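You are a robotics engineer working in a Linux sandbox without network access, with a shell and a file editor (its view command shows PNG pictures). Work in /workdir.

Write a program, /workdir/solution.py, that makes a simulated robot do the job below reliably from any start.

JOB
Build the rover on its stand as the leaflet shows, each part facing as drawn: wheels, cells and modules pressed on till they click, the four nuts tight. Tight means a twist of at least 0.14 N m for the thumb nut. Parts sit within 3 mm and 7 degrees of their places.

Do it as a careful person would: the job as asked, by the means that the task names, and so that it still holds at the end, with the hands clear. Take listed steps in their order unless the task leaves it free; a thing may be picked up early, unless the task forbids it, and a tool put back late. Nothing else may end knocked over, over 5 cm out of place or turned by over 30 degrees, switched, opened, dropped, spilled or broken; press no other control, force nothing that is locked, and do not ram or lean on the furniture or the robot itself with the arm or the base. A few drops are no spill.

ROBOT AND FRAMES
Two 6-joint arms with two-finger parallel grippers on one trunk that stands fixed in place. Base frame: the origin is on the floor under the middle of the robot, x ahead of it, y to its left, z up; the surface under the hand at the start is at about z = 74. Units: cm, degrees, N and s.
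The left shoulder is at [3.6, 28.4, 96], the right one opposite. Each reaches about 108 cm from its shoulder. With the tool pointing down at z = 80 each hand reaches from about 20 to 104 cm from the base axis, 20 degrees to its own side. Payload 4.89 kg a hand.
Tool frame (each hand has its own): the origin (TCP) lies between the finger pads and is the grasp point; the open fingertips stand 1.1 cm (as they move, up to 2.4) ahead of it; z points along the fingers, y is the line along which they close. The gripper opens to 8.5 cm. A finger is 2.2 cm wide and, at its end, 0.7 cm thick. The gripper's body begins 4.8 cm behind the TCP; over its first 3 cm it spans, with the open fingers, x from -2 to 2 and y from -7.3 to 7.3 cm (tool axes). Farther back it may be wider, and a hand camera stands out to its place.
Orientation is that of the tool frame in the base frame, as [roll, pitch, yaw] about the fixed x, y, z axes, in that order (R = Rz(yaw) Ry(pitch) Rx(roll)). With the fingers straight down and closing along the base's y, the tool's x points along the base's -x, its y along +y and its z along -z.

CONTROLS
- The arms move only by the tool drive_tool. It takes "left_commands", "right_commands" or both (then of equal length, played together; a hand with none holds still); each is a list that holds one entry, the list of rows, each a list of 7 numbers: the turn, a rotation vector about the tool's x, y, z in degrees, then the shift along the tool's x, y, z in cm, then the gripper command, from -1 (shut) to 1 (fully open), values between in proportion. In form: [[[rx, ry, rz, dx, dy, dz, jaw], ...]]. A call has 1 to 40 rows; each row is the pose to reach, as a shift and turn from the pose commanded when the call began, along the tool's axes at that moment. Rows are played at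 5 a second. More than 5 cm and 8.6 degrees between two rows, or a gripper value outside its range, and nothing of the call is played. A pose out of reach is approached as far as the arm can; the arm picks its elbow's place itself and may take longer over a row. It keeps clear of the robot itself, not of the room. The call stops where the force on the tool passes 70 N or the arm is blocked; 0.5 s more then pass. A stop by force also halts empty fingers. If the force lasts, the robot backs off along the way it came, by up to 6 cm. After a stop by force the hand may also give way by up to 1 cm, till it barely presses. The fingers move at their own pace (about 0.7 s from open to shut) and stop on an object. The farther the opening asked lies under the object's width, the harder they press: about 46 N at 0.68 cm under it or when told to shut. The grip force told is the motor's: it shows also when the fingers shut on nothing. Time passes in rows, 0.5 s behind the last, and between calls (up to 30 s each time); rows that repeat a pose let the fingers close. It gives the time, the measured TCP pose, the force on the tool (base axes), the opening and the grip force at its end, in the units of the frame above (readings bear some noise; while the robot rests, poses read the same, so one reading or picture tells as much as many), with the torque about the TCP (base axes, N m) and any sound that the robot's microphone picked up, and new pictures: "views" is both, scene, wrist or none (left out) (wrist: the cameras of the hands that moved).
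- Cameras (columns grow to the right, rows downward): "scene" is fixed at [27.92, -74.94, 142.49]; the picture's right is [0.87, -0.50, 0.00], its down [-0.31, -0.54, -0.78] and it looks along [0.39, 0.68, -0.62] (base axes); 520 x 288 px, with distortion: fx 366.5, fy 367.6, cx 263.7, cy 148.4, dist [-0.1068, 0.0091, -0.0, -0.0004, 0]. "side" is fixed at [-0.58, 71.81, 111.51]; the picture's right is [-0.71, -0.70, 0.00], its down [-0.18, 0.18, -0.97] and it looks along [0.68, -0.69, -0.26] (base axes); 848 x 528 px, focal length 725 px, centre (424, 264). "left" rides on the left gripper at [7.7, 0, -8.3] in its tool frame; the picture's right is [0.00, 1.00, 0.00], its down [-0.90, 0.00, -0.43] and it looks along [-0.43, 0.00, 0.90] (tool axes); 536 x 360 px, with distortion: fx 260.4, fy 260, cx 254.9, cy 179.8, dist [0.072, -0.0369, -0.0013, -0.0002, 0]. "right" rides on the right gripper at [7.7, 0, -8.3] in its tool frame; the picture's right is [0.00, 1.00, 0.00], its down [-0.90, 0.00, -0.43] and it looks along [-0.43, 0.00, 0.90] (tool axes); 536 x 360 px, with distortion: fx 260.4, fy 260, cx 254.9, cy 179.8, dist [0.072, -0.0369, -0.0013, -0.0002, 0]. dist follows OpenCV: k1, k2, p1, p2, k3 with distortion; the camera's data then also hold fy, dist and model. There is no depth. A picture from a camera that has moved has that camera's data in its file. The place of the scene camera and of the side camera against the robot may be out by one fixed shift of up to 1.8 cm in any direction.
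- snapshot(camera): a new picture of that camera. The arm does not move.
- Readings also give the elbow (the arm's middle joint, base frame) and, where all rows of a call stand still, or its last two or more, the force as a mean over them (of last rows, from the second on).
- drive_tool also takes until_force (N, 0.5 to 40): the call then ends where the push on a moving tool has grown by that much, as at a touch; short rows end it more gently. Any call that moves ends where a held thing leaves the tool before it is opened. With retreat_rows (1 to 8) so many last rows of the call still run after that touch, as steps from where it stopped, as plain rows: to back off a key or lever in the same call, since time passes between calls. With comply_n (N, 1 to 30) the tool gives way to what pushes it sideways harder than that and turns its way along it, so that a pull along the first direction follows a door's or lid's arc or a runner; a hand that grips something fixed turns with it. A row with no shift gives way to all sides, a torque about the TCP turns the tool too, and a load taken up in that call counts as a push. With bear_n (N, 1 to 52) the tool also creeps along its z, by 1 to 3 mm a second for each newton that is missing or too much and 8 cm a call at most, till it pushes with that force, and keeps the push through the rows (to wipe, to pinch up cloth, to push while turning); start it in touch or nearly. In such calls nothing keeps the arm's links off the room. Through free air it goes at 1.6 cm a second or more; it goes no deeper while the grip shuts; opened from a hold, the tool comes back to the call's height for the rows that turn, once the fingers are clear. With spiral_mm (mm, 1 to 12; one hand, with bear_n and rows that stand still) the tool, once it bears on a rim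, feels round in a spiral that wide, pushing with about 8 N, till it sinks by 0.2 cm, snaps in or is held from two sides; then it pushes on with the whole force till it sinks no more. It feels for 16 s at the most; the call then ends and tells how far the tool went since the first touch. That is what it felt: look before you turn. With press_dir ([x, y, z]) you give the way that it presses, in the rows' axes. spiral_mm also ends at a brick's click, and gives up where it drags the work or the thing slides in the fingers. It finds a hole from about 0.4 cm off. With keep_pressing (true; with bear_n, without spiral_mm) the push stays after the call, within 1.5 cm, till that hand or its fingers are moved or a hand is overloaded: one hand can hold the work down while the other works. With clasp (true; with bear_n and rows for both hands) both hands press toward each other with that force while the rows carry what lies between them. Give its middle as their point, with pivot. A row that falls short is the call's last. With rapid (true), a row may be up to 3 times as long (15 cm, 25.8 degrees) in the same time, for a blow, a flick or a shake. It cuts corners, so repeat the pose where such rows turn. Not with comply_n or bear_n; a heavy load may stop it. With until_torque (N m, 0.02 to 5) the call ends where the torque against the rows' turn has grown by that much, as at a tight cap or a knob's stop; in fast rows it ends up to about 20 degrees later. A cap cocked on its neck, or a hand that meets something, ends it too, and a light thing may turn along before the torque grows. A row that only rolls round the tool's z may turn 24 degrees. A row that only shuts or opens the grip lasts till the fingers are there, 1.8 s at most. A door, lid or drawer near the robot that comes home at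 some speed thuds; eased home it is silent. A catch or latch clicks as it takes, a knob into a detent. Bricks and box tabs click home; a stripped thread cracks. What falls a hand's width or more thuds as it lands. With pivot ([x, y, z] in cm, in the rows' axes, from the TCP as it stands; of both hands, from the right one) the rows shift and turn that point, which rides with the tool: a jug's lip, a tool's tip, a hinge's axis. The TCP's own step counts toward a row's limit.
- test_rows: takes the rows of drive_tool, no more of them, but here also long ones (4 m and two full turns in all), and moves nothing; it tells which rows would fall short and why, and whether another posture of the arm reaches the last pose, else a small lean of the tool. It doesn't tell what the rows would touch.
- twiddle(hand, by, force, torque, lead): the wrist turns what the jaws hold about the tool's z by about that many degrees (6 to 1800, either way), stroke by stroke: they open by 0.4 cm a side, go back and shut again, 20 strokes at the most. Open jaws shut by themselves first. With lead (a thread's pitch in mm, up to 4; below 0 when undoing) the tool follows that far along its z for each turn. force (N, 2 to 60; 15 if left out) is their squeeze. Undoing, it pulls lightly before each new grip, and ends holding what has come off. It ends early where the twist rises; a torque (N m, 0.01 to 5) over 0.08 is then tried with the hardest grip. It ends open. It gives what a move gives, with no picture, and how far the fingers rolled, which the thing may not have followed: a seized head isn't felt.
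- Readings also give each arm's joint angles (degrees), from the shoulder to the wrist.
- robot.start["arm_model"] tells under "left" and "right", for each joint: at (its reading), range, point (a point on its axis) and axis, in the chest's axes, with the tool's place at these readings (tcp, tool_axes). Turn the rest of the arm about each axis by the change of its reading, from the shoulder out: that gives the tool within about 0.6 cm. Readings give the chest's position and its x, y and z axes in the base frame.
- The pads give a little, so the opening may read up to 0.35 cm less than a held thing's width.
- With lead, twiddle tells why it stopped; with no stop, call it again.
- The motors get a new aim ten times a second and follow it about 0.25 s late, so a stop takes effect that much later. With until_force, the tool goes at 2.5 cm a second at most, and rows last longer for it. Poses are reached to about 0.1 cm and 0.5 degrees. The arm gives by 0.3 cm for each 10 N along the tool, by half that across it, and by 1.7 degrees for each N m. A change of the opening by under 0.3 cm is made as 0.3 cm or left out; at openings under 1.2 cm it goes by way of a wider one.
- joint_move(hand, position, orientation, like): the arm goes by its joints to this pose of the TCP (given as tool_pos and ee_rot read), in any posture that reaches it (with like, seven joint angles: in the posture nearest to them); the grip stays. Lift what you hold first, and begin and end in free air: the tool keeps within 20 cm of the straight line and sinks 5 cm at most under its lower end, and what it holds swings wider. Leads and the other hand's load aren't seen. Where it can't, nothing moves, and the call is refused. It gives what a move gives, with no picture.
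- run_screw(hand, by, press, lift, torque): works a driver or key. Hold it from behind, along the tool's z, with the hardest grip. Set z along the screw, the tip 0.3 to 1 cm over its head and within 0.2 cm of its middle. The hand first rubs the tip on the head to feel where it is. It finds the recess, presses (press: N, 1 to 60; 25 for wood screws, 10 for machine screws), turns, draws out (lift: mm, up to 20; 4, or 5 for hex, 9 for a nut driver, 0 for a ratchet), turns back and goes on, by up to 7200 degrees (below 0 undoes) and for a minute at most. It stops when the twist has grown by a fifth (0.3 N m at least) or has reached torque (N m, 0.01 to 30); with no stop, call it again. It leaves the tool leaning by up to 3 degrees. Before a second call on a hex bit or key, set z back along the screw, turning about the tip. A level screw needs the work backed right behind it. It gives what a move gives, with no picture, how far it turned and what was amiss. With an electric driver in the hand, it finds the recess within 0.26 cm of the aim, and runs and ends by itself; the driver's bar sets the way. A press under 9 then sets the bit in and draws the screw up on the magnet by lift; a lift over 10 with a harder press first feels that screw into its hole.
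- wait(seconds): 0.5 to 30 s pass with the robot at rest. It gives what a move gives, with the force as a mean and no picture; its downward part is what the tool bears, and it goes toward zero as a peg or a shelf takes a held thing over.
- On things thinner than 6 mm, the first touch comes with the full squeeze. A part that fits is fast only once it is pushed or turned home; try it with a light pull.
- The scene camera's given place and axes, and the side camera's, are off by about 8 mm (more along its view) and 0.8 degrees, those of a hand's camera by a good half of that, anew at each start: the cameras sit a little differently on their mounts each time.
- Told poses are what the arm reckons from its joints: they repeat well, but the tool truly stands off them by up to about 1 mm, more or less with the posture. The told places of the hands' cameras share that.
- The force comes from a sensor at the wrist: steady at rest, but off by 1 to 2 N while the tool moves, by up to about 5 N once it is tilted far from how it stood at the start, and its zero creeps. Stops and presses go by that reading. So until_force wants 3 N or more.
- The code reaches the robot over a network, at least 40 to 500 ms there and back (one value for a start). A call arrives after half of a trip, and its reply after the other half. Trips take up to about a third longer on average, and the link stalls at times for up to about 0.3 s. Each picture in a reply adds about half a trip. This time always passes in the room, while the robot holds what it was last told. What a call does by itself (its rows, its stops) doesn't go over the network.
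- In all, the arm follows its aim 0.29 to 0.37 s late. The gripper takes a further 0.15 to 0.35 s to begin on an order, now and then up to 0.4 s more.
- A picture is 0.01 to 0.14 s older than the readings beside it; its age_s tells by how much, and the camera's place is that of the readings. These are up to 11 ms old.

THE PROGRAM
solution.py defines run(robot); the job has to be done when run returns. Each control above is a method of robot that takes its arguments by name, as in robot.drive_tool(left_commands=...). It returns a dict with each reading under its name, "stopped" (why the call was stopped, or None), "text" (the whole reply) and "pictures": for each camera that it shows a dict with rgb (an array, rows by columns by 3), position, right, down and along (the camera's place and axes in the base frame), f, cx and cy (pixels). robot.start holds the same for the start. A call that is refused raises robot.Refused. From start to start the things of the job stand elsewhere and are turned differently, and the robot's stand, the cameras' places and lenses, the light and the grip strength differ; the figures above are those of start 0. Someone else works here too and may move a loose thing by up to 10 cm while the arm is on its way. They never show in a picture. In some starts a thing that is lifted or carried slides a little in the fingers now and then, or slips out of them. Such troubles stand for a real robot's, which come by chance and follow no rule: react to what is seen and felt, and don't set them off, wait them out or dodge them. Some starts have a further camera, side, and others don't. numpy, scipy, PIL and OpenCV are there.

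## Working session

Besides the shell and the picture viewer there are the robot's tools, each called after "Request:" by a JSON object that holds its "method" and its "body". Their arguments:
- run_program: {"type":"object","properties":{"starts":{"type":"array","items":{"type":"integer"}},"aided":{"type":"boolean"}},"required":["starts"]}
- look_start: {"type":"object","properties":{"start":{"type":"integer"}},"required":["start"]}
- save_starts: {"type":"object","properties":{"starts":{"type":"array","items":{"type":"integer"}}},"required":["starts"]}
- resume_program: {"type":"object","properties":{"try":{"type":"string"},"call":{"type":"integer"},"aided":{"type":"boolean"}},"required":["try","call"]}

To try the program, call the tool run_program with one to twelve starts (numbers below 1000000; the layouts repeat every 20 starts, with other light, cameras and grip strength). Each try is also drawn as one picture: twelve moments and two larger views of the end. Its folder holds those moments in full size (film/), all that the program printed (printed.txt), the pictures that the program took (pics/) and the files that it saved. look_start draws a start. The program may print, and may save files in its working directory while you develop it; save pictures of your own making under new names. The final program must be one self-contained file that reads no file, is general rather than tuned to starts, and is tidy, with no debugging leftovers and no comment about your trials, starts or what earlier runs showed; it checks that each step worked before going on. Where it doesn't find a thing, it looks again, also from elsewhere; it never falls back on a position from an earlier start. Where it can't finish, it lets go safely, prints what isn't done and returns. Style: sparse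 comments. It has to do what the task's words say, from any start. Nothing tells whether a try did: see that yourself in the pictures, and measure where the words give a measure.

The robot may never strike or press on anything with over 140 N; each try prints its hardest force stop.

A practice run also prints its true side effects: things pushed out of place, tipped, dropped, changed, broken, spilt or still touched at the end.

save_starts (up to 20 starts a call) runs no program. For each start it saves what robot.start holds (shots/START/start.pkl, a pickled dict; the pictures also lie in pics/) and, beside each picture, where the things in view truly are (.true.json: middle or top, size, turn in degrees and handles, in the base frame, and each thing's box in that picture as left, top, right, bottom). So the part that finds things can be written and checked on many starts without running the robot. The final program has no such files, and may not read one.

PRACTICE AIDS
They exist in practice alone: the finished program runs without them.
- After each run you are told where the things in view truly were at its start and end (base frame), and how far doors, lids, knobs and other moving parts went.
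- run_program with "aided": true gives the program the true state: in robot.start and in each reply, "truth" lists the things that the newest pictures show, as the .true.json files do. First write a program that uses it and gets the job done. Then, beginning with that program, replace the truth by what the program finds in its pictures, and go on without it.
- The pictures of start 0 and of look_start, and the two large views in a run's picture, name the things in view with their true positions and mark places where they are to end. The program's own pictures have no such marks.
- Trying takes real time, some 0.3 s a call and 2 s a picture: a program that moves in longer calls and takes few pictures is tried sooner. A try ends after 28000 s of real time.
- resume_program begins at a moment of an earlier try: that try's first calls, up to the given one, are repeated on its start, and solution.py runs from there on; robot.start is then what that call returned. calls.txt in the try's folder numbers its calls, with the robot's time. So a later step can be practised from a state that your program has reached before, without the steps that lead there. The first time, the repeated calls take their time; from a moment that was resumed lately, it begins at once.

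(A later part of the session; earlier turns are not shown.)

```bash
cd /workdir && cat src/a_geometry.py src/c_models.py
```

```text
"""Builds the rover on its stand, in the leaflet's order.

Parts are modelled as unions of boxes and cylinders and found by fitting these models to the
hand cameras' pictures. Grasps are planned against the same models. Units: cm, degrees, N.
"""
import functools
import itertools

import cv2
import numpy as np
from scipy.spatial import ConvexHull, cKDTree
from scipy.spatial.transform import Rotation

X, Y, Z = np.eye(3)
HANDS = ('left', 'right')
TABLE = 74.0


# ---------------------------------------------------------------- geometry

def unit(v):
    return v / np.maximum(np.linalg.norm(v, axis=-1, keepdims=True), 1e-12)


def frame(rotation=np.eye(3), origin=(0, 0, 0)):
    pose = np.eye(4)
    pose[:3, :3], pose[:3, 3] = rotation, origin
    return pose


def shift(*vector):
    return frame(origin=np.hstack(vector))


def spin(axis, degrees):
    return frame(Rotation.from_rotvec(unit(np.asarray(axis, float)) * degrees, degrees=True).as_matrix())


def inverse(pose):
    return frame(pose[:3, :3].T, -pose[:3, :3].T @ pose[:3, 3])


def apply(pose, points):
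    return np.asarray(points, float) @ pose[:3, :3].T + pose[:3, 3]


def moved(pose, origin):
    return frame(pose[:3, :3], origin)


def twisted(pose, twist):
    """The pose turned about its own origin by twist[:3] (radians, base axes) and shifted by twist[3:]."""
    return frame(Rotation.from_rotvec(twist[:3]).as_matrix() @ pose[:3, :3], pose[:3, 3] + twist[3:])


def twist_between(start, end):
    return np.r_[Rotation.from_matrix(end[:3, :3] @ start[:3, :3].T).as_rotvec(), end[:3, 3] - start[:3, 3]]


def gap(a, b):
    """Distance and angle between two poses."""
    twist = twist_between(a, b)
    return np.linalg.norm(twist[3:]), np.degrees(np.linalg.norm(twist[:3]))


def angle(a, b):
    return np.degrees(np.arccos(np.clip(unit(a) @ unit(b), -1, 1)))


def swing(source, target):
    """The least turn that takes one direction into another."""
    axis = np.cross(source, target)
    if np.linalg.norm(axis) < 1e-9:
        axis = np.cross(source, X if abs(unit(source)[0]) < 0.9 else Y)
    return spin(axis, angle(source, target))


def spaced(length, step):
    """Evenly spread values in (-1, 1) for a stretch of that length."""
    count = max(1, int(np.ceil(length / step)))
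    return (np.arange(count) + 0.5) / count * 2 - 1


def box(material, xs, ys, zs):
    low, high = np.sort([xs, ys, zs]).T
    return [(False, (low + high) / 2, np.eye(3), (high - low) / 2, MATERIALS.index(material))]


def rod(material, radius, xs, ys, zs):
    """A cylinder along the one coordinate that is given as a pair."""
    spans = [np.atleast_1d(s) for s in (xs, ys, zs)]
    along = int(np.argmax([len(s) for s in spans]))
    axes = np.roll(np.eye(3), along + 1, axis=0)
    half = np.array([radius, radius, np.ptp(spans[along]) / 2])
    return [(True, np.array([s.mean() for s in spans]), axes, half, MATERIALS.index(material))]


def both(half, middle=0.0):
    return middle - half, middle + half


def plate(material, half_x, half_y, radius, zs):
    prims = box(material, both(half_x), both(half_y - radius), zs) + box(material, both(half_x - radius), both(half_y), zs)
    for x, y in itertools.product(both(half_x - radius), both(half_y - radius)):
        prims += rod(material, radius, x, y, zs)
    return prims


def walls(material, xs, ys, zs, thickness):
    """Four walls round the opening xs by ys."""
    (x0, x1), (y0, y1), t = sorted(xs), sorted(ys), thickness
    return (box(material, (x0 - t, x0), (y0 - t, y1 + t), zs) + box(material, (x1, x1 + t), (y0 - t, y1 + t), zs)
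            + box(material, (x0 - t, x1 + t), (y0 - t, y0), zs) + box(material, (x0 - t, x1 + t), (y1, y1 + t), zs))


class Shape:
    """A union of boxes and cylinders (round ones lie along their own z)."""

    def __init__(self, round_, centre, axes, half, material):
        self.round, self.centre, self.axes, self.half, self.material = round_, centre, axes, half, material

    @classmethod
    def of(cls, prims):
        return cls(*(np.array(column) for column in zip(*prims)))

    @classmethod
    def union(cls, shapes):
        return cls(*(np.concatenate(column) for column in zip(*(s.columns() for s in shapes))))

    def columns(self):
        return self.round, self.centre, self.axes, self.half, self.material

    def __len__(self):
        return len(self.round)

    def __getitem__(self, chosen):
        return Shape(*(column[chosen] for column in self.columns()))

    def at(self, pose):
        return Shape(self.round, apply(pose, self.centre), pose[:3, :3] @ self.axes, self.half, self.material)

    def points(self, index, local):
        """Points given in units of their primitives' half sizes."""
        return self.centre[index] + np.einsum('nij,nj->ni', self.axes[index], local * self.half[index])

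    def distance(self, points):
        """Signed distance of each point from the shape."""
        local = np.abs((points[None] - self.centre[:, None]) @ self.axes)
        out = local - self.half[:, None]
        out[self.round, :, 0] = np.hypot(local[self.round, :, 0], local[self.round, :, 1]) - self.half[self.round, :1]
        out[self.round, :, 1] = -1e3
        beyond = np.maximum(out, 0)
        deepest = np.maximum(np.maximum(out[..., 0], out[..., 1]), out[..., 2])
        return (np.sqrt(np.einsum('mni,mni->mn', beyond, beyond)) + np.minimum(deepest, 0)).min(0)

    def cast(self, eye, rays):
        """For unit rays from the eye: distance to the first hit, its primitive (-1: none) and its normal."""
        count = len(rays)
        depth, index, normal = np.full(count, np.inf), np.full(count, -1), np.zeros((count, 3))
        offset = self.centre - eye
        reach = np.einsum('mi,mi->m', offset, offset) - np.einsum('mi,mi->m', self.half, self.half)
        prim, ray = np.nonzero(offset @ rays.T > np.where(reach > 0, np.sqrt(np.abs(reach)), -np.inf)[:, None])
        origin = np.einsum('mi,mij->mj', -offset, self.axes)[prim]
        way = np.einsum('ni,nij->nj', rays[ray], self.axes[prim])
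        way[np.abs(way) < 1e-9] = 1e-9
        half, is_round = self.half[prim], self.round[prim]
        middle, spread = -origin / way, half / np.abs(way)
        o, w = origin[is_round, :2], way[is_round, :2]
        square = np.einsum('ni,ni->n', w, w)
        centre = -np.einsum('ni,ni->n', o, w) / square
        chord = centre ** 2 - (np.einsum('ni,ni->n', o, o) - half[is_round, 0] ** 2) / square
        middle[is_round, :2] = centre[:, None]
        spread[is_round, :2] = np.where(chord > 0, np.sqrt(np.abs(chord)), -1.0)[:, None]
        enter = middle - spread
        face, near = enter.argmax(1), enter.max(1)
        hits = np.nonzero((near < (middle + spread).min(1)) & (near > 0))[0]
        hits = hits[np.argsort(-near[hits])]
        first = np.full(count, -1)
        first[ray[hits]] = hits
        seen = first >= 0
        hits = first[seen]
        local = -np.eye(3)[face[hits]] * np.sign(way[hits])
        side = is_round[hits] & (face[hits] < 2)
        local[side] = unit((origin[hits] + way[hits] * near[hits, None])[side] * (1, 1, 0))
        depth[seen], index[seen] = near[hits], prim[hits]
        normal[seen] = np.einsum('nij,nj->ni', self.axes[prim[hits]], local)
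        return depth, index, normal

    def creases(self, step):
        """Samples along the box edges and cylinder rims: primitive, local place, local direction."""
        rows = []
        for i, half in enumerate(self.half):
            if self.round[i]:
                a = np.pi * spaced(max(2 * np.pi * half[0], 10 * step), step)
                for z in (-1, 1) if half[2] > 0.02 else (1,):
                    rows.append(np.c_[a * 0 + i, np.cos(a), np.sin(a), a * 0 + z, -np.sin(a), np.cos(a), a * 0])
                continue
            for k in range(3):
                t = spaced(2 * half[k], step)
                for a, b in itertools.product((-1, 1), repeat=2) if half[k] > 0.06 else ():
                    place = np.roll(np.c_[t, t * 0 + a, t * 0 + b], k, axis=1)
                    rows.append(np.c_[t * 0 + i, place, np.tile(np.eye(3)[k], (len(t), 1))])
        return np.vstack(rows)

    def outlines(self, eye, step):
        """Samples along the cylinders' sides as the eye sees them, in the form of creases()."""
        rows = [np.zeros((0, 7))]
        for i in np.nonzero(self.round & (self.half[:, 2] > 0.06))[0]:
            x, y, _ = (eye - self.centre[i]) @ self.axes[i]
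            if np.hypot(x, y) > 1.5 * self.half[i, 0]:
                t = spaced(2 * self.half[i, 2], step)
                for a in both(np.arccos(self.half[i, 0] / np.hypot(x, y)), np.arctan2(y, x)):
                    rows.append(np.c_[t * 0 + i, t * 0 + np.cos(a), t * 0 + np.sin(a), t, t * 0, t * 0, t * 0 + 1])
        return np.vstack(rows)

    def skin(self, step):
        """Points that cover the outer surface, edges included."""
        index, local = [], []
        for i, half in enumerate(self.half):
            x, y, z = (np.linspace(-1, 1, int(np.ceil(2 * h / step)) + 1) for h in half)
            if self.round[i]:
                a = np.pi * spaced(max(2 * np.pi * half[0], 8 * step), step)
                grid = np.array([(np.cos(b), np.sin(b), c) for b in a for c in z]
                                + [(p, q, c) for p in x for q in y for c in (-1, 1) if p * p + q * q < 0.9])
            else:
                grid = np.stack(np.meshgrid(x, y, z), -1).reshape(-1, 3)
                grid = grid[np.abs(grid).max(1) > 0.999]
            index.append(np.full(len(grid), i))
            local.append(grid)
        points = self.points(np.concatenate(index), np.vstack(local))
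        points = points[np.concatenate([self.distance(p) for p in np.array_split(points, len(points) // 2000 + 1)]) > -0.02]
        return points[np.unique(np.round(points / (0.4 * step)), axis=0, return_index=True)[1]]


# The stand's frame: origin on the table under the chassis' middle, the motors toward +x.
# A part's frame has the stand's axes when the part is in its place (the left one of a pair).
FLOOR, DECK_TOP = 2.6, 6.6
STUDS = ((8.4, 4.6), (8.4, -4.6), (-8.2, 4.0), (-8.2, -4.0))
STUD_TOP = 7.55
CELL_ROWS = (-2.4, -5.6)
HOLDER_TOP = 1.2


def chassis_shape():
    def up(height):
        return FLOOR, FLOOR + height

    prims = plate('red', 9.5, 6.0, 1.1, (FLOOR - 0.4, FLOOR))
    for x, y in STUDS:
        prims += rod('steel', 0.29, x, y, (FLOOR, STUD_TOP))
    for x in (2.0, 6.2):
        prims += rod('steel', 0.29, x, 0, up(0.8))
    for s in (-1, 1):
        prims += walls('red', (0.28, 6.92), (s * 3.58, s * 5.63), up(0.7), 0.31)
        prims += box('red', (0.2, 2.8), (s * 3.27, s * 3.58), up(2.0))
        for xs in ((0.2, 1.1), (1.9, 2.8)):
            prims += box('red', xs, (s * 5.63, s * 5.94), up(2.0))
        for x in CELL_ROWS:
            prims += box('yellow' if s < 0 else 'black', both(0.9, x), (s * 3.35, s * 3.8), up(1.7))
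            for k in (-1, 1):
                prims += box('black', (x + k * 0.98, x + k * 1.25), (s * 2.23, s * 2.88), up(1.1))
    for x in CELL_ROWS:
        prims += box('black', both(0.6, x), both(3.35), up(0.14))
    return Shape.of(prims + box('wood', (-3.0, 9.0), both(3.2), (0, FLOOR - 0.4)))


def trays_shape():
    """The module holder, the cell rack and the wheel chocks."""
    prims = box('wood', (-4.2, 10.2), (-26.3, -12.7), (0, HOLDER_TOP)) + box('wood', (-6.17, 2.23), (14.65, 23.45), (0, 0.35))
    for x, y, half_x, half_y in ((7.2, -17.3, 0.35, 1.85), (-0.6, -23.7, 0.45, 0.45), (-0.6, -16.9, 0.3, 0.75), (7.2, -23.9, 0.3, 0.85)):
        prims += box('black', both(half_x, x), both(half_y, y), both(0.01, HOLDER_TOP))
    for x, y in itertools.product((-5.23, -3.37, -0.63, 1.23), (16.45, 21.65)):
        prims += box('black', both(0.17, x), both(0.37, y), (0.35, 0.7))
    for y in (-23.5, 23.5):
        prims += box('wood', (-17.2, -10.8), both(2.2, y), (0, 0.4))
        for x in (-15.7, -11.9):
            prims += box('black', both(0.2, x), both(1.0, y), (0.4, 1.1))
    return Shape.of(prims)


CHASSIS, TRAYS = chassis_shape(), trays_shape()
LEAN = spin(Y, 24.5)
LEAFLET = Shape.of(box('white', (0, 0.3), both(21.1), (0, 29.8))).at(LEAN)
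EASEL = Shape.union([Shape.of(box('white', (-0.15, 0.5), both(21.4), (-0.3, 30))).at(LEAN), Shape.of(box('grey', (0, 14), both(21.5), (0, 0.4)))])


def fingertip(opening):
    """How far the fingertips stand ahead of the TCP."""
    return np.sqrt(5.75 ** 2 - (opening / 2 - 0.55) ** 2) - 3.35


def finger_shape(opening, closed=None):
    """The fingers and their links in the tool frame; with closed, all that they sweep in closing so far."""
    inner = opening if closed is None else closed
    tip, back = max(fingertip(opening), fingertip(inner)), fingertip(opening)
    prims = []
    for s in (-1, 1):
        for half_x, outer, zs in ((1.1, 0.7, (back - 3.8, tip)), (1.1, 1.25, (back - 3.8, tip - 0.65)),
                                  (1.5, 2.4, (back - 4.6, tip - 3.75)), (1.95, 4.0, (back - 7.5, tip - 4.35))):
            prims += box('black', both(half_x), (s * inner / 2, s * min(opening / 2 + outer, 7.5)), zs)
    return Shape.of(prims)


HAND_BODY = Shape.of(box('black', both(2.2), both(4.3), (-10, -4.7)) + box('black', both(2.2), both(7.5), (-10, -5.5))
                     + rod('black', 4.3, 0, 0, (-31, -8.8)) + box('black', (-6.1, 0), both(2.5), (-13, -8.0))
                     + box('black', (0, 10.5), both(2.0), (-13.2, -7.8)))


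def turns(axis, count):
    return [spin(axis, 360 * k / count) for k in range(count)]


TWINS = {'deck': [spin(Z, 180)], 'board': [spin(Z, 180)], 'motor': turns(X, 4)[1:], 'wheel': [spin(Z, 180)],
         'nut': [shift(0, 0, 1.3) @ spin(X, 180)]}


class Kind:
    """A sort of part.

    same: turns that leave it alike; keys: the colours to look for;
    grips: (closing axis, width, middle of the gripped faces, their half sizes) in its frame.
    """

    def __init__(self, name, count, prims, keys, same, grips, axis=None):
        self.name, self.count, self.shape, self.same, self.grips, self.axis = name, count, Shape.of(prims), same, grips, axis
        self.keys = [MATERIALS.index(key) for key in keys]
        self.skin = self.shape.skin(0.25 if name != 'deck' else 0.5)
        self.middle = self.skin.mean(0)
        self.radius = np.linalg.norm(self.skin - self.middle, axis=1).max()
        self.key_middle = self.skin[self.shape[np.isin(self.shape.material, self.keys)].distance(self.skin) < 0.02].mean(0)
        self.key_height = {'wheel': 3.0, 'spacer': 2.4, 'deck': 1.8, 'motor': 1.6}.get(name, 1.2)
        self.asides = (0, -0.4, 0.4) if name in ('sonar', 'radio', 'driver', 'motor') else (0,)
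        self.twins = TWINS.get(name, [])
        self.least_patch = {'wheel': 2.5, 'driver': 0.3, 'nut': 0.6, 'spacer': 0.4}.get(name, 1.0)

    def squared(self, pose):
        """A round part's pose, turned about its axis so that its x lies level."""
        if self.axis is None:
            return pose
        axis = pose[:3, :3] @ self.axis
        level = unit(np.cross(axis, Z)) if abs(axis[2]) < 0.98 else unit(X - axis[0] * axis)
        return pose @ spin(self.axis, np.degrees(np.arctan2(np.cross(pose[:3, 0], level) @ axis, pose[:3, 0] @ level)))

    def turn_between(self, pose, others):
        """The least turn in degrees from one pose to each of the others."""
        traces = np.einsum('sij,...ij->s...', (pose @ np.array(self.same))[:, :3, :3], others[..., :3, :3])
        return np.degrees(np.arccos(np.clip((traces.max(0) - 1) / 2, -1, 1)))


def deck_prims():
    prims = plate('deck', 9.5, 5.8, 1.1, (-0.4, 0)) + box('orange', both(0.45), both(2.5), (0, 2.37))
    for x, y, half_x, half_y in ((4.8, 0, 0.35, 1.85), (-4.2, 3.0, 0.45, 0.45), (-7.6, 0, 0.3, 0.76)):
        prims += walls('white', both(half_x, x), both(half_y, y), (0, 0.8), 0.3)
    for x, y in STUDS:
        prims += rod('black', 0.35, x, y, both(0.01))
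    return prims


def board_prims():
    top = 0.96
    return (box('pcb', both(2.1), both(2.7), (0.8, top)) + box('black', both(1.98), both(2.58), (0, 0.8))
            + box('black', both(0.28), both(1.78), (-0.7, 0)) + walls('white', both(0.28, 0.6), both(0.82, 0.9), (top, top + 0.7), 0.31)
            + box('black', (-0.4, 0.9), (-2.1, -0.8), (top, top + 0.15)) + box('steel', (-2.05, -1.3), (0.82, 1.98), (top, top + 0.37))
            + rod('steel', 0.3, -1.4, -1.0, (top, top + 0.5)) + rod('steel', 0.3, -1.4, -1.9, (top, top + 0.5)))


def driver_prims():
    prims = (box('red', both(0.9), both(1.3), (0.6, 0.78)) + box('black', both(0.8), both(1.2), (0, 0.6))
             + box('black', both(0.23), both(0.78), (-0.58, 0)) + box('grey', both(0.7), both(0.8), (0.78, 0.98)))
    for y in np.linspace(-0.72, 0.72, 5):
        prims += box('grey', both(0.7), both(0.08, y), (0.98, 1.7))
    return prims + box('black', both(0.66), both(0.7), (0.98, 1.66))


ONE = [np.eye(4)]
KINDS = {kind.name: kind for kind in (
    Kind('deck', 1, deck_prims(), ('orange',), ONE, [(X, 0.9, (0, 0, 1.4), (0, 2.5, 0.95))]),
    Kind('wheel', 2, rod('black', 2.78, 0, both(0.98), 0) + rod('brass', 2.2, 0, both(0.99), 0) + rod('brass', 0.62, 0, (-1.2, 0), 0),
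         ('black', 'brass'), turns(Y, 24), [(X, 5.6, (0, 0, 0), (0, 1.0, 0.3))], Y),
    Kind('cell', 2, rod('purple', 0.92, 0, (-2.3, 3.25), 0) + rod('yellow', 0.92, 0, (-3.25, -2.3), 0),
         ('purple',), turns(Y, 24), [(X, 1.84, (0, 0, 0), (0, 1.1, 0.15))], Y),
    Kind('sonar', 1, box('blue', (-0.1, 0.58), both(2.19), (0.6, 2.78)) + box('black', both(0.58), both(1.1), (0, 0.6))
         + box('black', both(0.23), both(0.7), (-0.68, 0)) + rod('steel', 0.8, (-1.2, -0.1), 1.1, 1.7) + rod('steel', 0.8, (-1.2, -0.1), -1.1, 1.7),
         ('blue',), ONE, [(Y, 4.4, (0.24, 0, 1.7), (0.3, 0, 1.05))]),
    Kind('radio', 1, box('teal', both(0.97), both(0.97), (0, 1.58)) + box('black', both(0.39), both(0.39), (-0.68, 0))
         + rod('brass', 0.3, 0, 0, (1.58, 2.0)) + rod('black', 0.27, 0, 0, (2.0, 4.45)),
         ('teal',), turns(Z, 4), [(X, 2.0, (0, 0, 0.8), (0, 0.9, 0.7))]),
    Kind('board', 1, board_prims(), ('pcb',), ONE, [(X, 4.2, (0, 0, 0.6), (0, 1.1, 0.35)), (Y, 5.4, (0, 0, 0.6), (1.1, 0, 0.35))]),
    Kind('motor', 2, box('grey', (-3.28, 0.92), both(1.0), both(1.12)) + rod('steel', 0.93, (0.92, 2.83), 0, 0)
         + rod('black', 0.93, (2.83, 3.24), 0, 0) + rod('brass', 0.26, -2.1, (1.0, 2.55), 0),
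         ('grey',), ONE, [(Y, 2.0, (0.2, 0, 0), (0.7, 0, 1.1))]),
    Kind('nut', 4, rod('brass', 1.08, 0, 0, (0.33, 1.3)) + rod('brass', 0.7, 0, 0, (0, 0.33)) + rod('black', 0.38, 0, 0, (-0.01, 1.31)),
         ('brass',), turns(Z, 24), [(X, 2.2, (0, 0, 0.8), (0, 0.15, 0.45))], Z),
    Kind('spacer', 4, rod('white', 0.69, 0, 0, both(1.79)) + rod('black', 0.33, 0, 0, both(1.8)),
         ('white',), [a @ b for a in turns(X, 2) for b in turns(Z, 24)], [(X, 1.4, (0, 0, 0), (0, 0.1, 1.7))], Z),
    Kind('driver', 1, driver_prims(), ('black', 'red'), turns(Z, 2),
         [(Y, 2.6, (0, 0, 0.45), (0.8, 0, 0.33)), (X, 1.8, (0, 0, 0.45), (0, 1.1, 0.33))]))}



def placed(x, y, z, turn=np.eye(4)):
    return shift(x, y, z) @ turn


SOCKETS = DECK_TOP + 0.8
STEPS = (('motor', [placed(3.6, 4.6, 3.75), placed(3.6, -4.6, 3.75, spin(X, 180))]),
         ('wheel', [placed(1.5, 7.4, 3.8), placed(1.5, -7.4, 3.8, spin(Z, 180))]),
         ('cell', [placed(x, 0, 3.66) for x in CELL_ROWS]),
         ('spacer', [placed(x, y, FLOOR + 1.8) for x, y in STUDS]),
         ('deck', [placed(0, 0, DECK_TOP)]),
         ('nut', [placed(x, y, DECK_TOP) for x, y in STUDS]),
         ('board', [placed(4.8, 0, SOCKETS)]),
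         ('driver', [placed(5.4, 0.9, SOCKETS + 1.66)]),
         ('sonar', [placed(-7.6, 0, SOCKETS)]),
         ('radio', [placed(-4.2, 3.0, SOCKETS)]))
SLOTS = {'board': (7.2, -17.3), 'radio': (-0.6, -23.7), 'sonar': (-0.6, -16.9), 'driver': (7.2, -23.9)}
```

```bash
cd /workdir && cat src/g_arm.py src/i_moves.py
```

```text
# ---------------------------------------------------------------- arms

DOWN = frame(np.diag([-1.0, 1.0, -1.0]))
CAMERA = frame(np.c_[Y, unit(np.array([-0.9, 0, -0.43])), unit(np.array([-0.43, 0, 0.9]))], (7.7, 0, -8.3))
WIDE = 8.5


class Setback(Exception):
    """A step did not go as planned."""


def wrap(degrees):
    return (degrees + 180) % 360 - 180


def lean_and_heading(pose):
    lean = swing(-Z, pose[:3, 2])
    level = lean[:3, :3].T @ pose[:3, 1]
    return Rotation.from_matrix(lean[:3, :3]).as_rotvec(), np.degrees(np.arctan2(-level[0], level[1]))


def camera_aimed(target, distance, heading, tilt):
    """The tool pose whose camera looks at the target, tilted from straight down toward the heading."""
    tool = spin(Z, heading) @ spin(Y, 25.5 - tilt) @ DOWN
    camera = tool @ CAMERA
    return moved(tool, np.asarray(target) - distance * camera[:3, 2] - camera[:3, 3])


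class Hand:
    """One arm: its reach, its moves and its camera."""

    def __init__(self, robot, name):
        self.robot, self.name, self.reply = robot, name, robot.start
        self.side = 1 if name == 'left' else -1
        self.mount, self.stand = np.eye(4), None
        self.park = moved(DOWN, (42, 58 * self.side, 108))
        self.aim, self.jaw = self.pose, min(WIDE, self.opening)
        model = robot.start['arm_model'][name]
        chest = frame(np.array(robot.start['chest axes']).T, robot.start['chest position'])
        points, axes = apply(chest, model['point']), np.array(model['axis']) @ chest[:3, :3].T
        self.base, tool = points[0], self.pose
        self.wrist = (tool[:3, 3] - points[5]) @ tool[:3, 2]
        wrist = tool[:3, 3] - self.wrist * tool[:3, 2]
        self.offset = (wrist - self.base) @ axes[1]
        self.knuckle = np.linalg.norm(np.cross(wrist - points[4], axes[1]))
        self.links = [np.linalg.norm(np.cross(points[b] - points[a], axes[1])) for a, b in ((1, 3), (3, 4))]
        self.roll_sense, self.roll_zero = np.sign(axes[6] @ tool[:3, 2]), 0.0
        self.roll_zero = model['at'][6] - self.posture(tool)[1]

    def read(self, what):
        return np.array(self.reply[f'{self.name}_{what}'], float)

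    @property
    def pose(self):
        return frame(Rotation.from_euler('xyz', self.read('ee_rot'), degrees=True).as_matrix(), self.read('tool_pos'))

    @property
    def opening(self):
        return float(self.read('opening'))

    def posture(self, tool):
        """Slack in the arm's reach, the last joint's angle, and points along the wrist and forearm."""
        wrist = tool[:3, 3] - self.wrist * tool[:3, 2]
        flat = (wrist - self.base)[:2]
        distance = max(np.hypot(*flat), abs(self.offset) + 0.1)
        heading = np.arctan2(flat[1], flat[0]) - np.arcsin(self.offset / distance)
        across = np.array([-np.sin(heading), np.cos(heading), 0])
        ahead = unit(np.cross(tool[:3, 2], across))
        knuckle = wrist - self.knuckle * ahead
        chord = knuckle - self.offset * across - self.base
        length, (upper, fore) = np.linalg.norm(chord), self.links
        along = (length ** 2 + upper ** 2 - fore ** 2) / (2 * length)
        elbow = self.base + unit(chord) * along + np.cross(unit(chord), across) * np.sqrt(max(upper ** 2 - along ** 2, 0))
        roll = np.degrees(np.arctan2(np.cross(ahead, tool[:3, 0]) @ tool[:3, 2], ahead @ tool[:3, 0]))
        links = np.vstack([np.linspace(wrist, knuckle - 2 * ahead, 4), np.linspace(knuckle, self.base + chord, 4),
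                           np.linspace(self.base + chord, elbow, 6)])
        slack = min(upper + fore - 1.0 - length, distance - 24)
        return slack, wrap(self.roll_zero + self.roll_sense * roll), links

    def reaches(self, tool):
        slack, roll, _ = self.posture(tool)
        return slack > 0 and abs(roll) < 166

    def line(self, start, end, step=4.5):
        """Poses from start to end, turning the way round that the last joint allows."""
        (lean, heading), (last_lean, last_heading) = lean_and_heading(start), lean_and_heading(end)
        turn = wrap(last_heading - heading)
        for turn in (turn, turn - 360 * np.sign(turn)):
            swept = np.hypot(turn, np.degrees(np.linalg.norm(last_lean - lean)))
            count = int(np.ceil(max(gap(start, end)[0] / step, swept / min(7.5, 4 * step), 1)))
            poses = [frame(Rotation.from_rotvec(lean + t * (last_lean - lean)).as_matrix(), start[:3, 3] + t * (end - start)[:3, 3])
                     @ spin(Z, heading + t * turn) @ DOWN for t in np.arange(1, count + 1) / count]
            rolls = [self.posture(pose)[1] for pose in [start] + poses]
            if np.abs(np.diff(rolls)).max() < 90:
                break
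        return poses

    def call(self, control, **arguments):
        self.reply = getattr(self.robot, control)(**arguments)
        return self.reply

    def play(self, poses, jaw=None, **options):
        """Drives through the poses; returns why it stopped, or None."""
        if jaw is not None:
            self.jaw = jaw
        command = float(np.clip(self.jaw / WIDE * 2 - 1, -1, 1))
        while poses:
            rows = []
            for pose in poses[:40]:
                twist = twist_between(np.eye(4), inverse(self.aim) @ pose)
                if rows and np.linalg.norm(twist[:3]) > 2.7:
                    break
                rows.append([*np.degrees(twist[:3]).tolist(), *twist[3:].tolist(), command])
            stopped = self.call('drive_tool', **{f'{self.name}_commands': [rows]}, **options)['stopped']
            self.aim, poses = poses[len(rows) - 1], poses[len(rows):]
            if stopped or 'bear_n' in options:
                self.aim = self.pose
                return stopped
        return None

    def go(self, *waypoints, step=4.5, rest=1, **options):
        poses, start = [], self.aim
        for end in waypoints:
            poses += self.line(start, end, step)
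            start = end
        return self.play(poses + poses[-1:] * rest, **options)

    def look(self):
        picture = self.robot.snapshot(camera=self.name)['pictures'][self.name]
        return View(picture, self.mount, self.pose, self.opening)


# ---------------------------------------------------------------- looking and moving about

PLATE = CHASSIS[(CHASSIS.material == MATERIALS.index('red')) & (CHASSIS.centre[:, 2] < FLOOR)]


def spot_chassis(view):
    """The stand's rough pose from the largest red patch, or None."""
    red = (LIKELIHOOD[:, MATERIALS.index('red')] > np.maximum(LIKELIHOOD_BEST - 0.1, 0))[colour_bins(view)]
    count, labels, stats, _ = cv2.connectedComponentsWithStats(cv2.morphologyEx(red.astype(np.uint8), cv2.MORPH_CLOSE, np.ones((7, 7))))
    if count < 2 or stats[1:, 4].max() < 1500:
        return None
    rays, eye = view.rays(np.argwhere(labels == 1 + stats[1:, 4].argmax())[:, ::-1]), view.pose[:3, 3]
    spots = (eye + rays * (TABLE + FLOOR - eye[2]) / rays[:, 2:])[:, :2]
    middle, sides, turn = cv2.minAreaRect(spots.astype(np.float32))
    if not (10.5 < min(sides) < 15 and 17 < max(sides) < 23):
        return None
    return shift(*middle, TABLE) @ spin(Z, (turn + (0 if sides[0] > sides[1] else 90) + 90) % 180 - 90)


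class Worker:
    """The two hands at the bench: looks, travels and parks."""

    def __init__(self, robot):
        self.hands = [Hand(robot, name) for name in HANDS]
        self.bench = None

    def settle_in(self):
        """Finds the stand, corrects the cameras' mounts on it and maps the table."""
        for hand in self.hands:
            hand.go(hand.park, jaw=WIDE)
        stand = None
        for hand, x, y in ((self.hands[0], 50, 8), (self.hands[0], 45, 24), (self.hands[1], 50, -8), (self.hands[1], 45, -24)):
            if stand is None:
                self.park_other(hand)
                hand.go(moved(DOWN, (x, y, 108)))
                stand = spot_chassis(hand.look())
        if stand is None:
            raise Setback('the chassis is not in sight')
        views, belief = [], stiffness((0.1, 0.1, 5), (2, 2, 0.1))
        for hand in self.hands:
            self.park_other(hand)
            own = []
            for distance, heading, tilt in ((27, 0, 18), (26, 40, 25), (27, -40, 12), (26, -50, 35), (24, -90, 30)):
                pose = camera_aimed(apply(stand, (0, 0, 3)), distance, hand.side * heading, tilt)
                if hand.reaches(pose):
                    hand.go(pose)
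                    own.append(hand.look())
            for x, y in ((-11, 16), (-11, 40)):
                pose = camera_aimed(apply(stand, (x, hand.side * y, 0)), 33, 0, 15)
                if hand.reaches(pose):
                    hand.go(pose)
                    own.append(hand.look())
            rough = fit(PLATE, stand, own[:-2], [], belief, ROUGH, True)[0]
            hand.stand, support = fit(Shape.union([CHASSIS, TRAYS]), rough, own, [], belief, FINE, True, stand)
            if support < 0.3:
                raise Setback('the chassis does not look as in the leaflet')
            stand, views = hand.stand, views + own
        self.bench = Bench(twisted(stand, twist_between(stand, self.hands[0].stand) / 2), views)
        self.bench.update(views + self.sweep(((13, 18), (13, 42)), 0))

    def sweep(self, places, heading):
        """Pictures of the table at these places to both sides of the stand."""
        views = []
        for hand in sorted(self.hands, key=lambda hand: gap(hand.aim, hand.park)[0], reverse=True):
            room = Room(self.bench)
            for x, y in places:
                poses = (camera_aimed(apply(self.bench.stand, (x, hand.side * y, 0)), 33, hand.side * heading, tilt) for tilt in (15, 25, 35))
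                pose = next((pose for pose in poses if room.admits(hand, pose) and room.clearance(pose, WIDE) > 1.5), None)
                if pose is not None:
                    self.travel(hand, pose, jaw=WIDE)
                    views.append(hand.look())
        return views

    def park_other(self, hand):
        for other in self.hands:
            if other is not hand and gap(other.aim, other.park)[0] > 1:
                if self.bench is None:
                    other.go(moved(other.aim, (*other.aim[:2, 3], other.park[2, 3])), other.park)
                else:
                    other.play(self.path(other, other.park) + [other.park])

    def path(self, hand, end, opening=WIDE, load=None):
        """Poses that lead to the end by way of a height at which all is clear; load: points held, in the tool's frame."""
        room, start = Room(self.bench), hand.aim
        load = np.zeros((0, 3)) if load is None else load[::len(load) // 150 + 1]
        lowest = np.vstack([fingers(round(opening, 2), None)[1], HAND_SKIN, load])

        def clear(tool):
            return (apply(tool, lowest)[:, 2].min() > TABLE + 6.5 and room.clearance(tool, opening) > 1
                    and (not len(load) or room.room_for(apply(tool, load)) > 1) and room.admits(hand, tool))

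        for pull, height in itertools.product((0, 8, 16), np.maximum(start[2, 3], end[2, 3]) + np.array([0, 2.5, 5, 8, 12, 17, 23])):
            over = [moved(pose, (*pose[:2, 3], height)) for pose in (start, end)]
            vias = [over[0], *([shift(-pull, 0, 0) @ pose for pose in over] if pull else []), over[1]]
            across = [pose for a, b in zip(vias, vias[1:]) for pose in hand.line(a, b)]
            if all(clear(pose) for pose in across):
                return hand.line(start, over[0]) * int(height > start[2, 3] + 0.1) + across + hand.line(over[1], end)
        raise Setback('there is no clear way')

    def travel(self, hand, end, jaw=None, load=None):
        self.park_other(hand)
        stopped = hand.play(self.path(hand, end, max(hand.opening, jaw or 0), load) + [end], jaw)
        if stopped or gap(hand.pose, end)[0] > 0.6:
            raise Setback(f'the arm stopped on its way ({stopped})')

    def viewpoints(self, hand, target, heading, room, scenery):
        """Tool poses for close pictures of a point from unlike sides, the last about at the heading."""
        def viewpoint(turn):
            for distance, tilt in itertools.product((17.5, 20, 23, 27), (25, 15, 35)):
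                pose = camera_aimed(target, distance, heading + turn, tilt)
                eye = apply(pose, CAMERA[:3, 3])
                if (room.admits(hand, pose) and pose[2, 3] > TABLE + 8.2 and room.clearance(pose, WIDE) > 1.2
                        and scenery.cast(eye, unit(target - eye)[None])[0][0] > distance - 0.5):
                    return pose
            return None

        chosen = []
        for turn in (0, 80, -80, 40, -40, 120, -120, 160, -160):
            if len(chosen) < 2 and all(abs(wrap(turn - other)) > 65 for other, _ in chosen):
                pose = viewpoint(turn)
                if pose is not None:
                    chosen.append((turn, pose))
        return [pose for _, pose in chosen[::-1]]

    def close_look(self, hand, part, heading):
        """Close pictures of a part."""
        scenery = Shape.union(self.bench.scenery(part))
        views = []
        for pose in self.viewpoints(hand, part.middle + 0.4 * Z, heading, Room(self.bench), scenery):
            self.travel(hand, pose, jaw=WIDE)
            views.append(hand.look())
        return views
```

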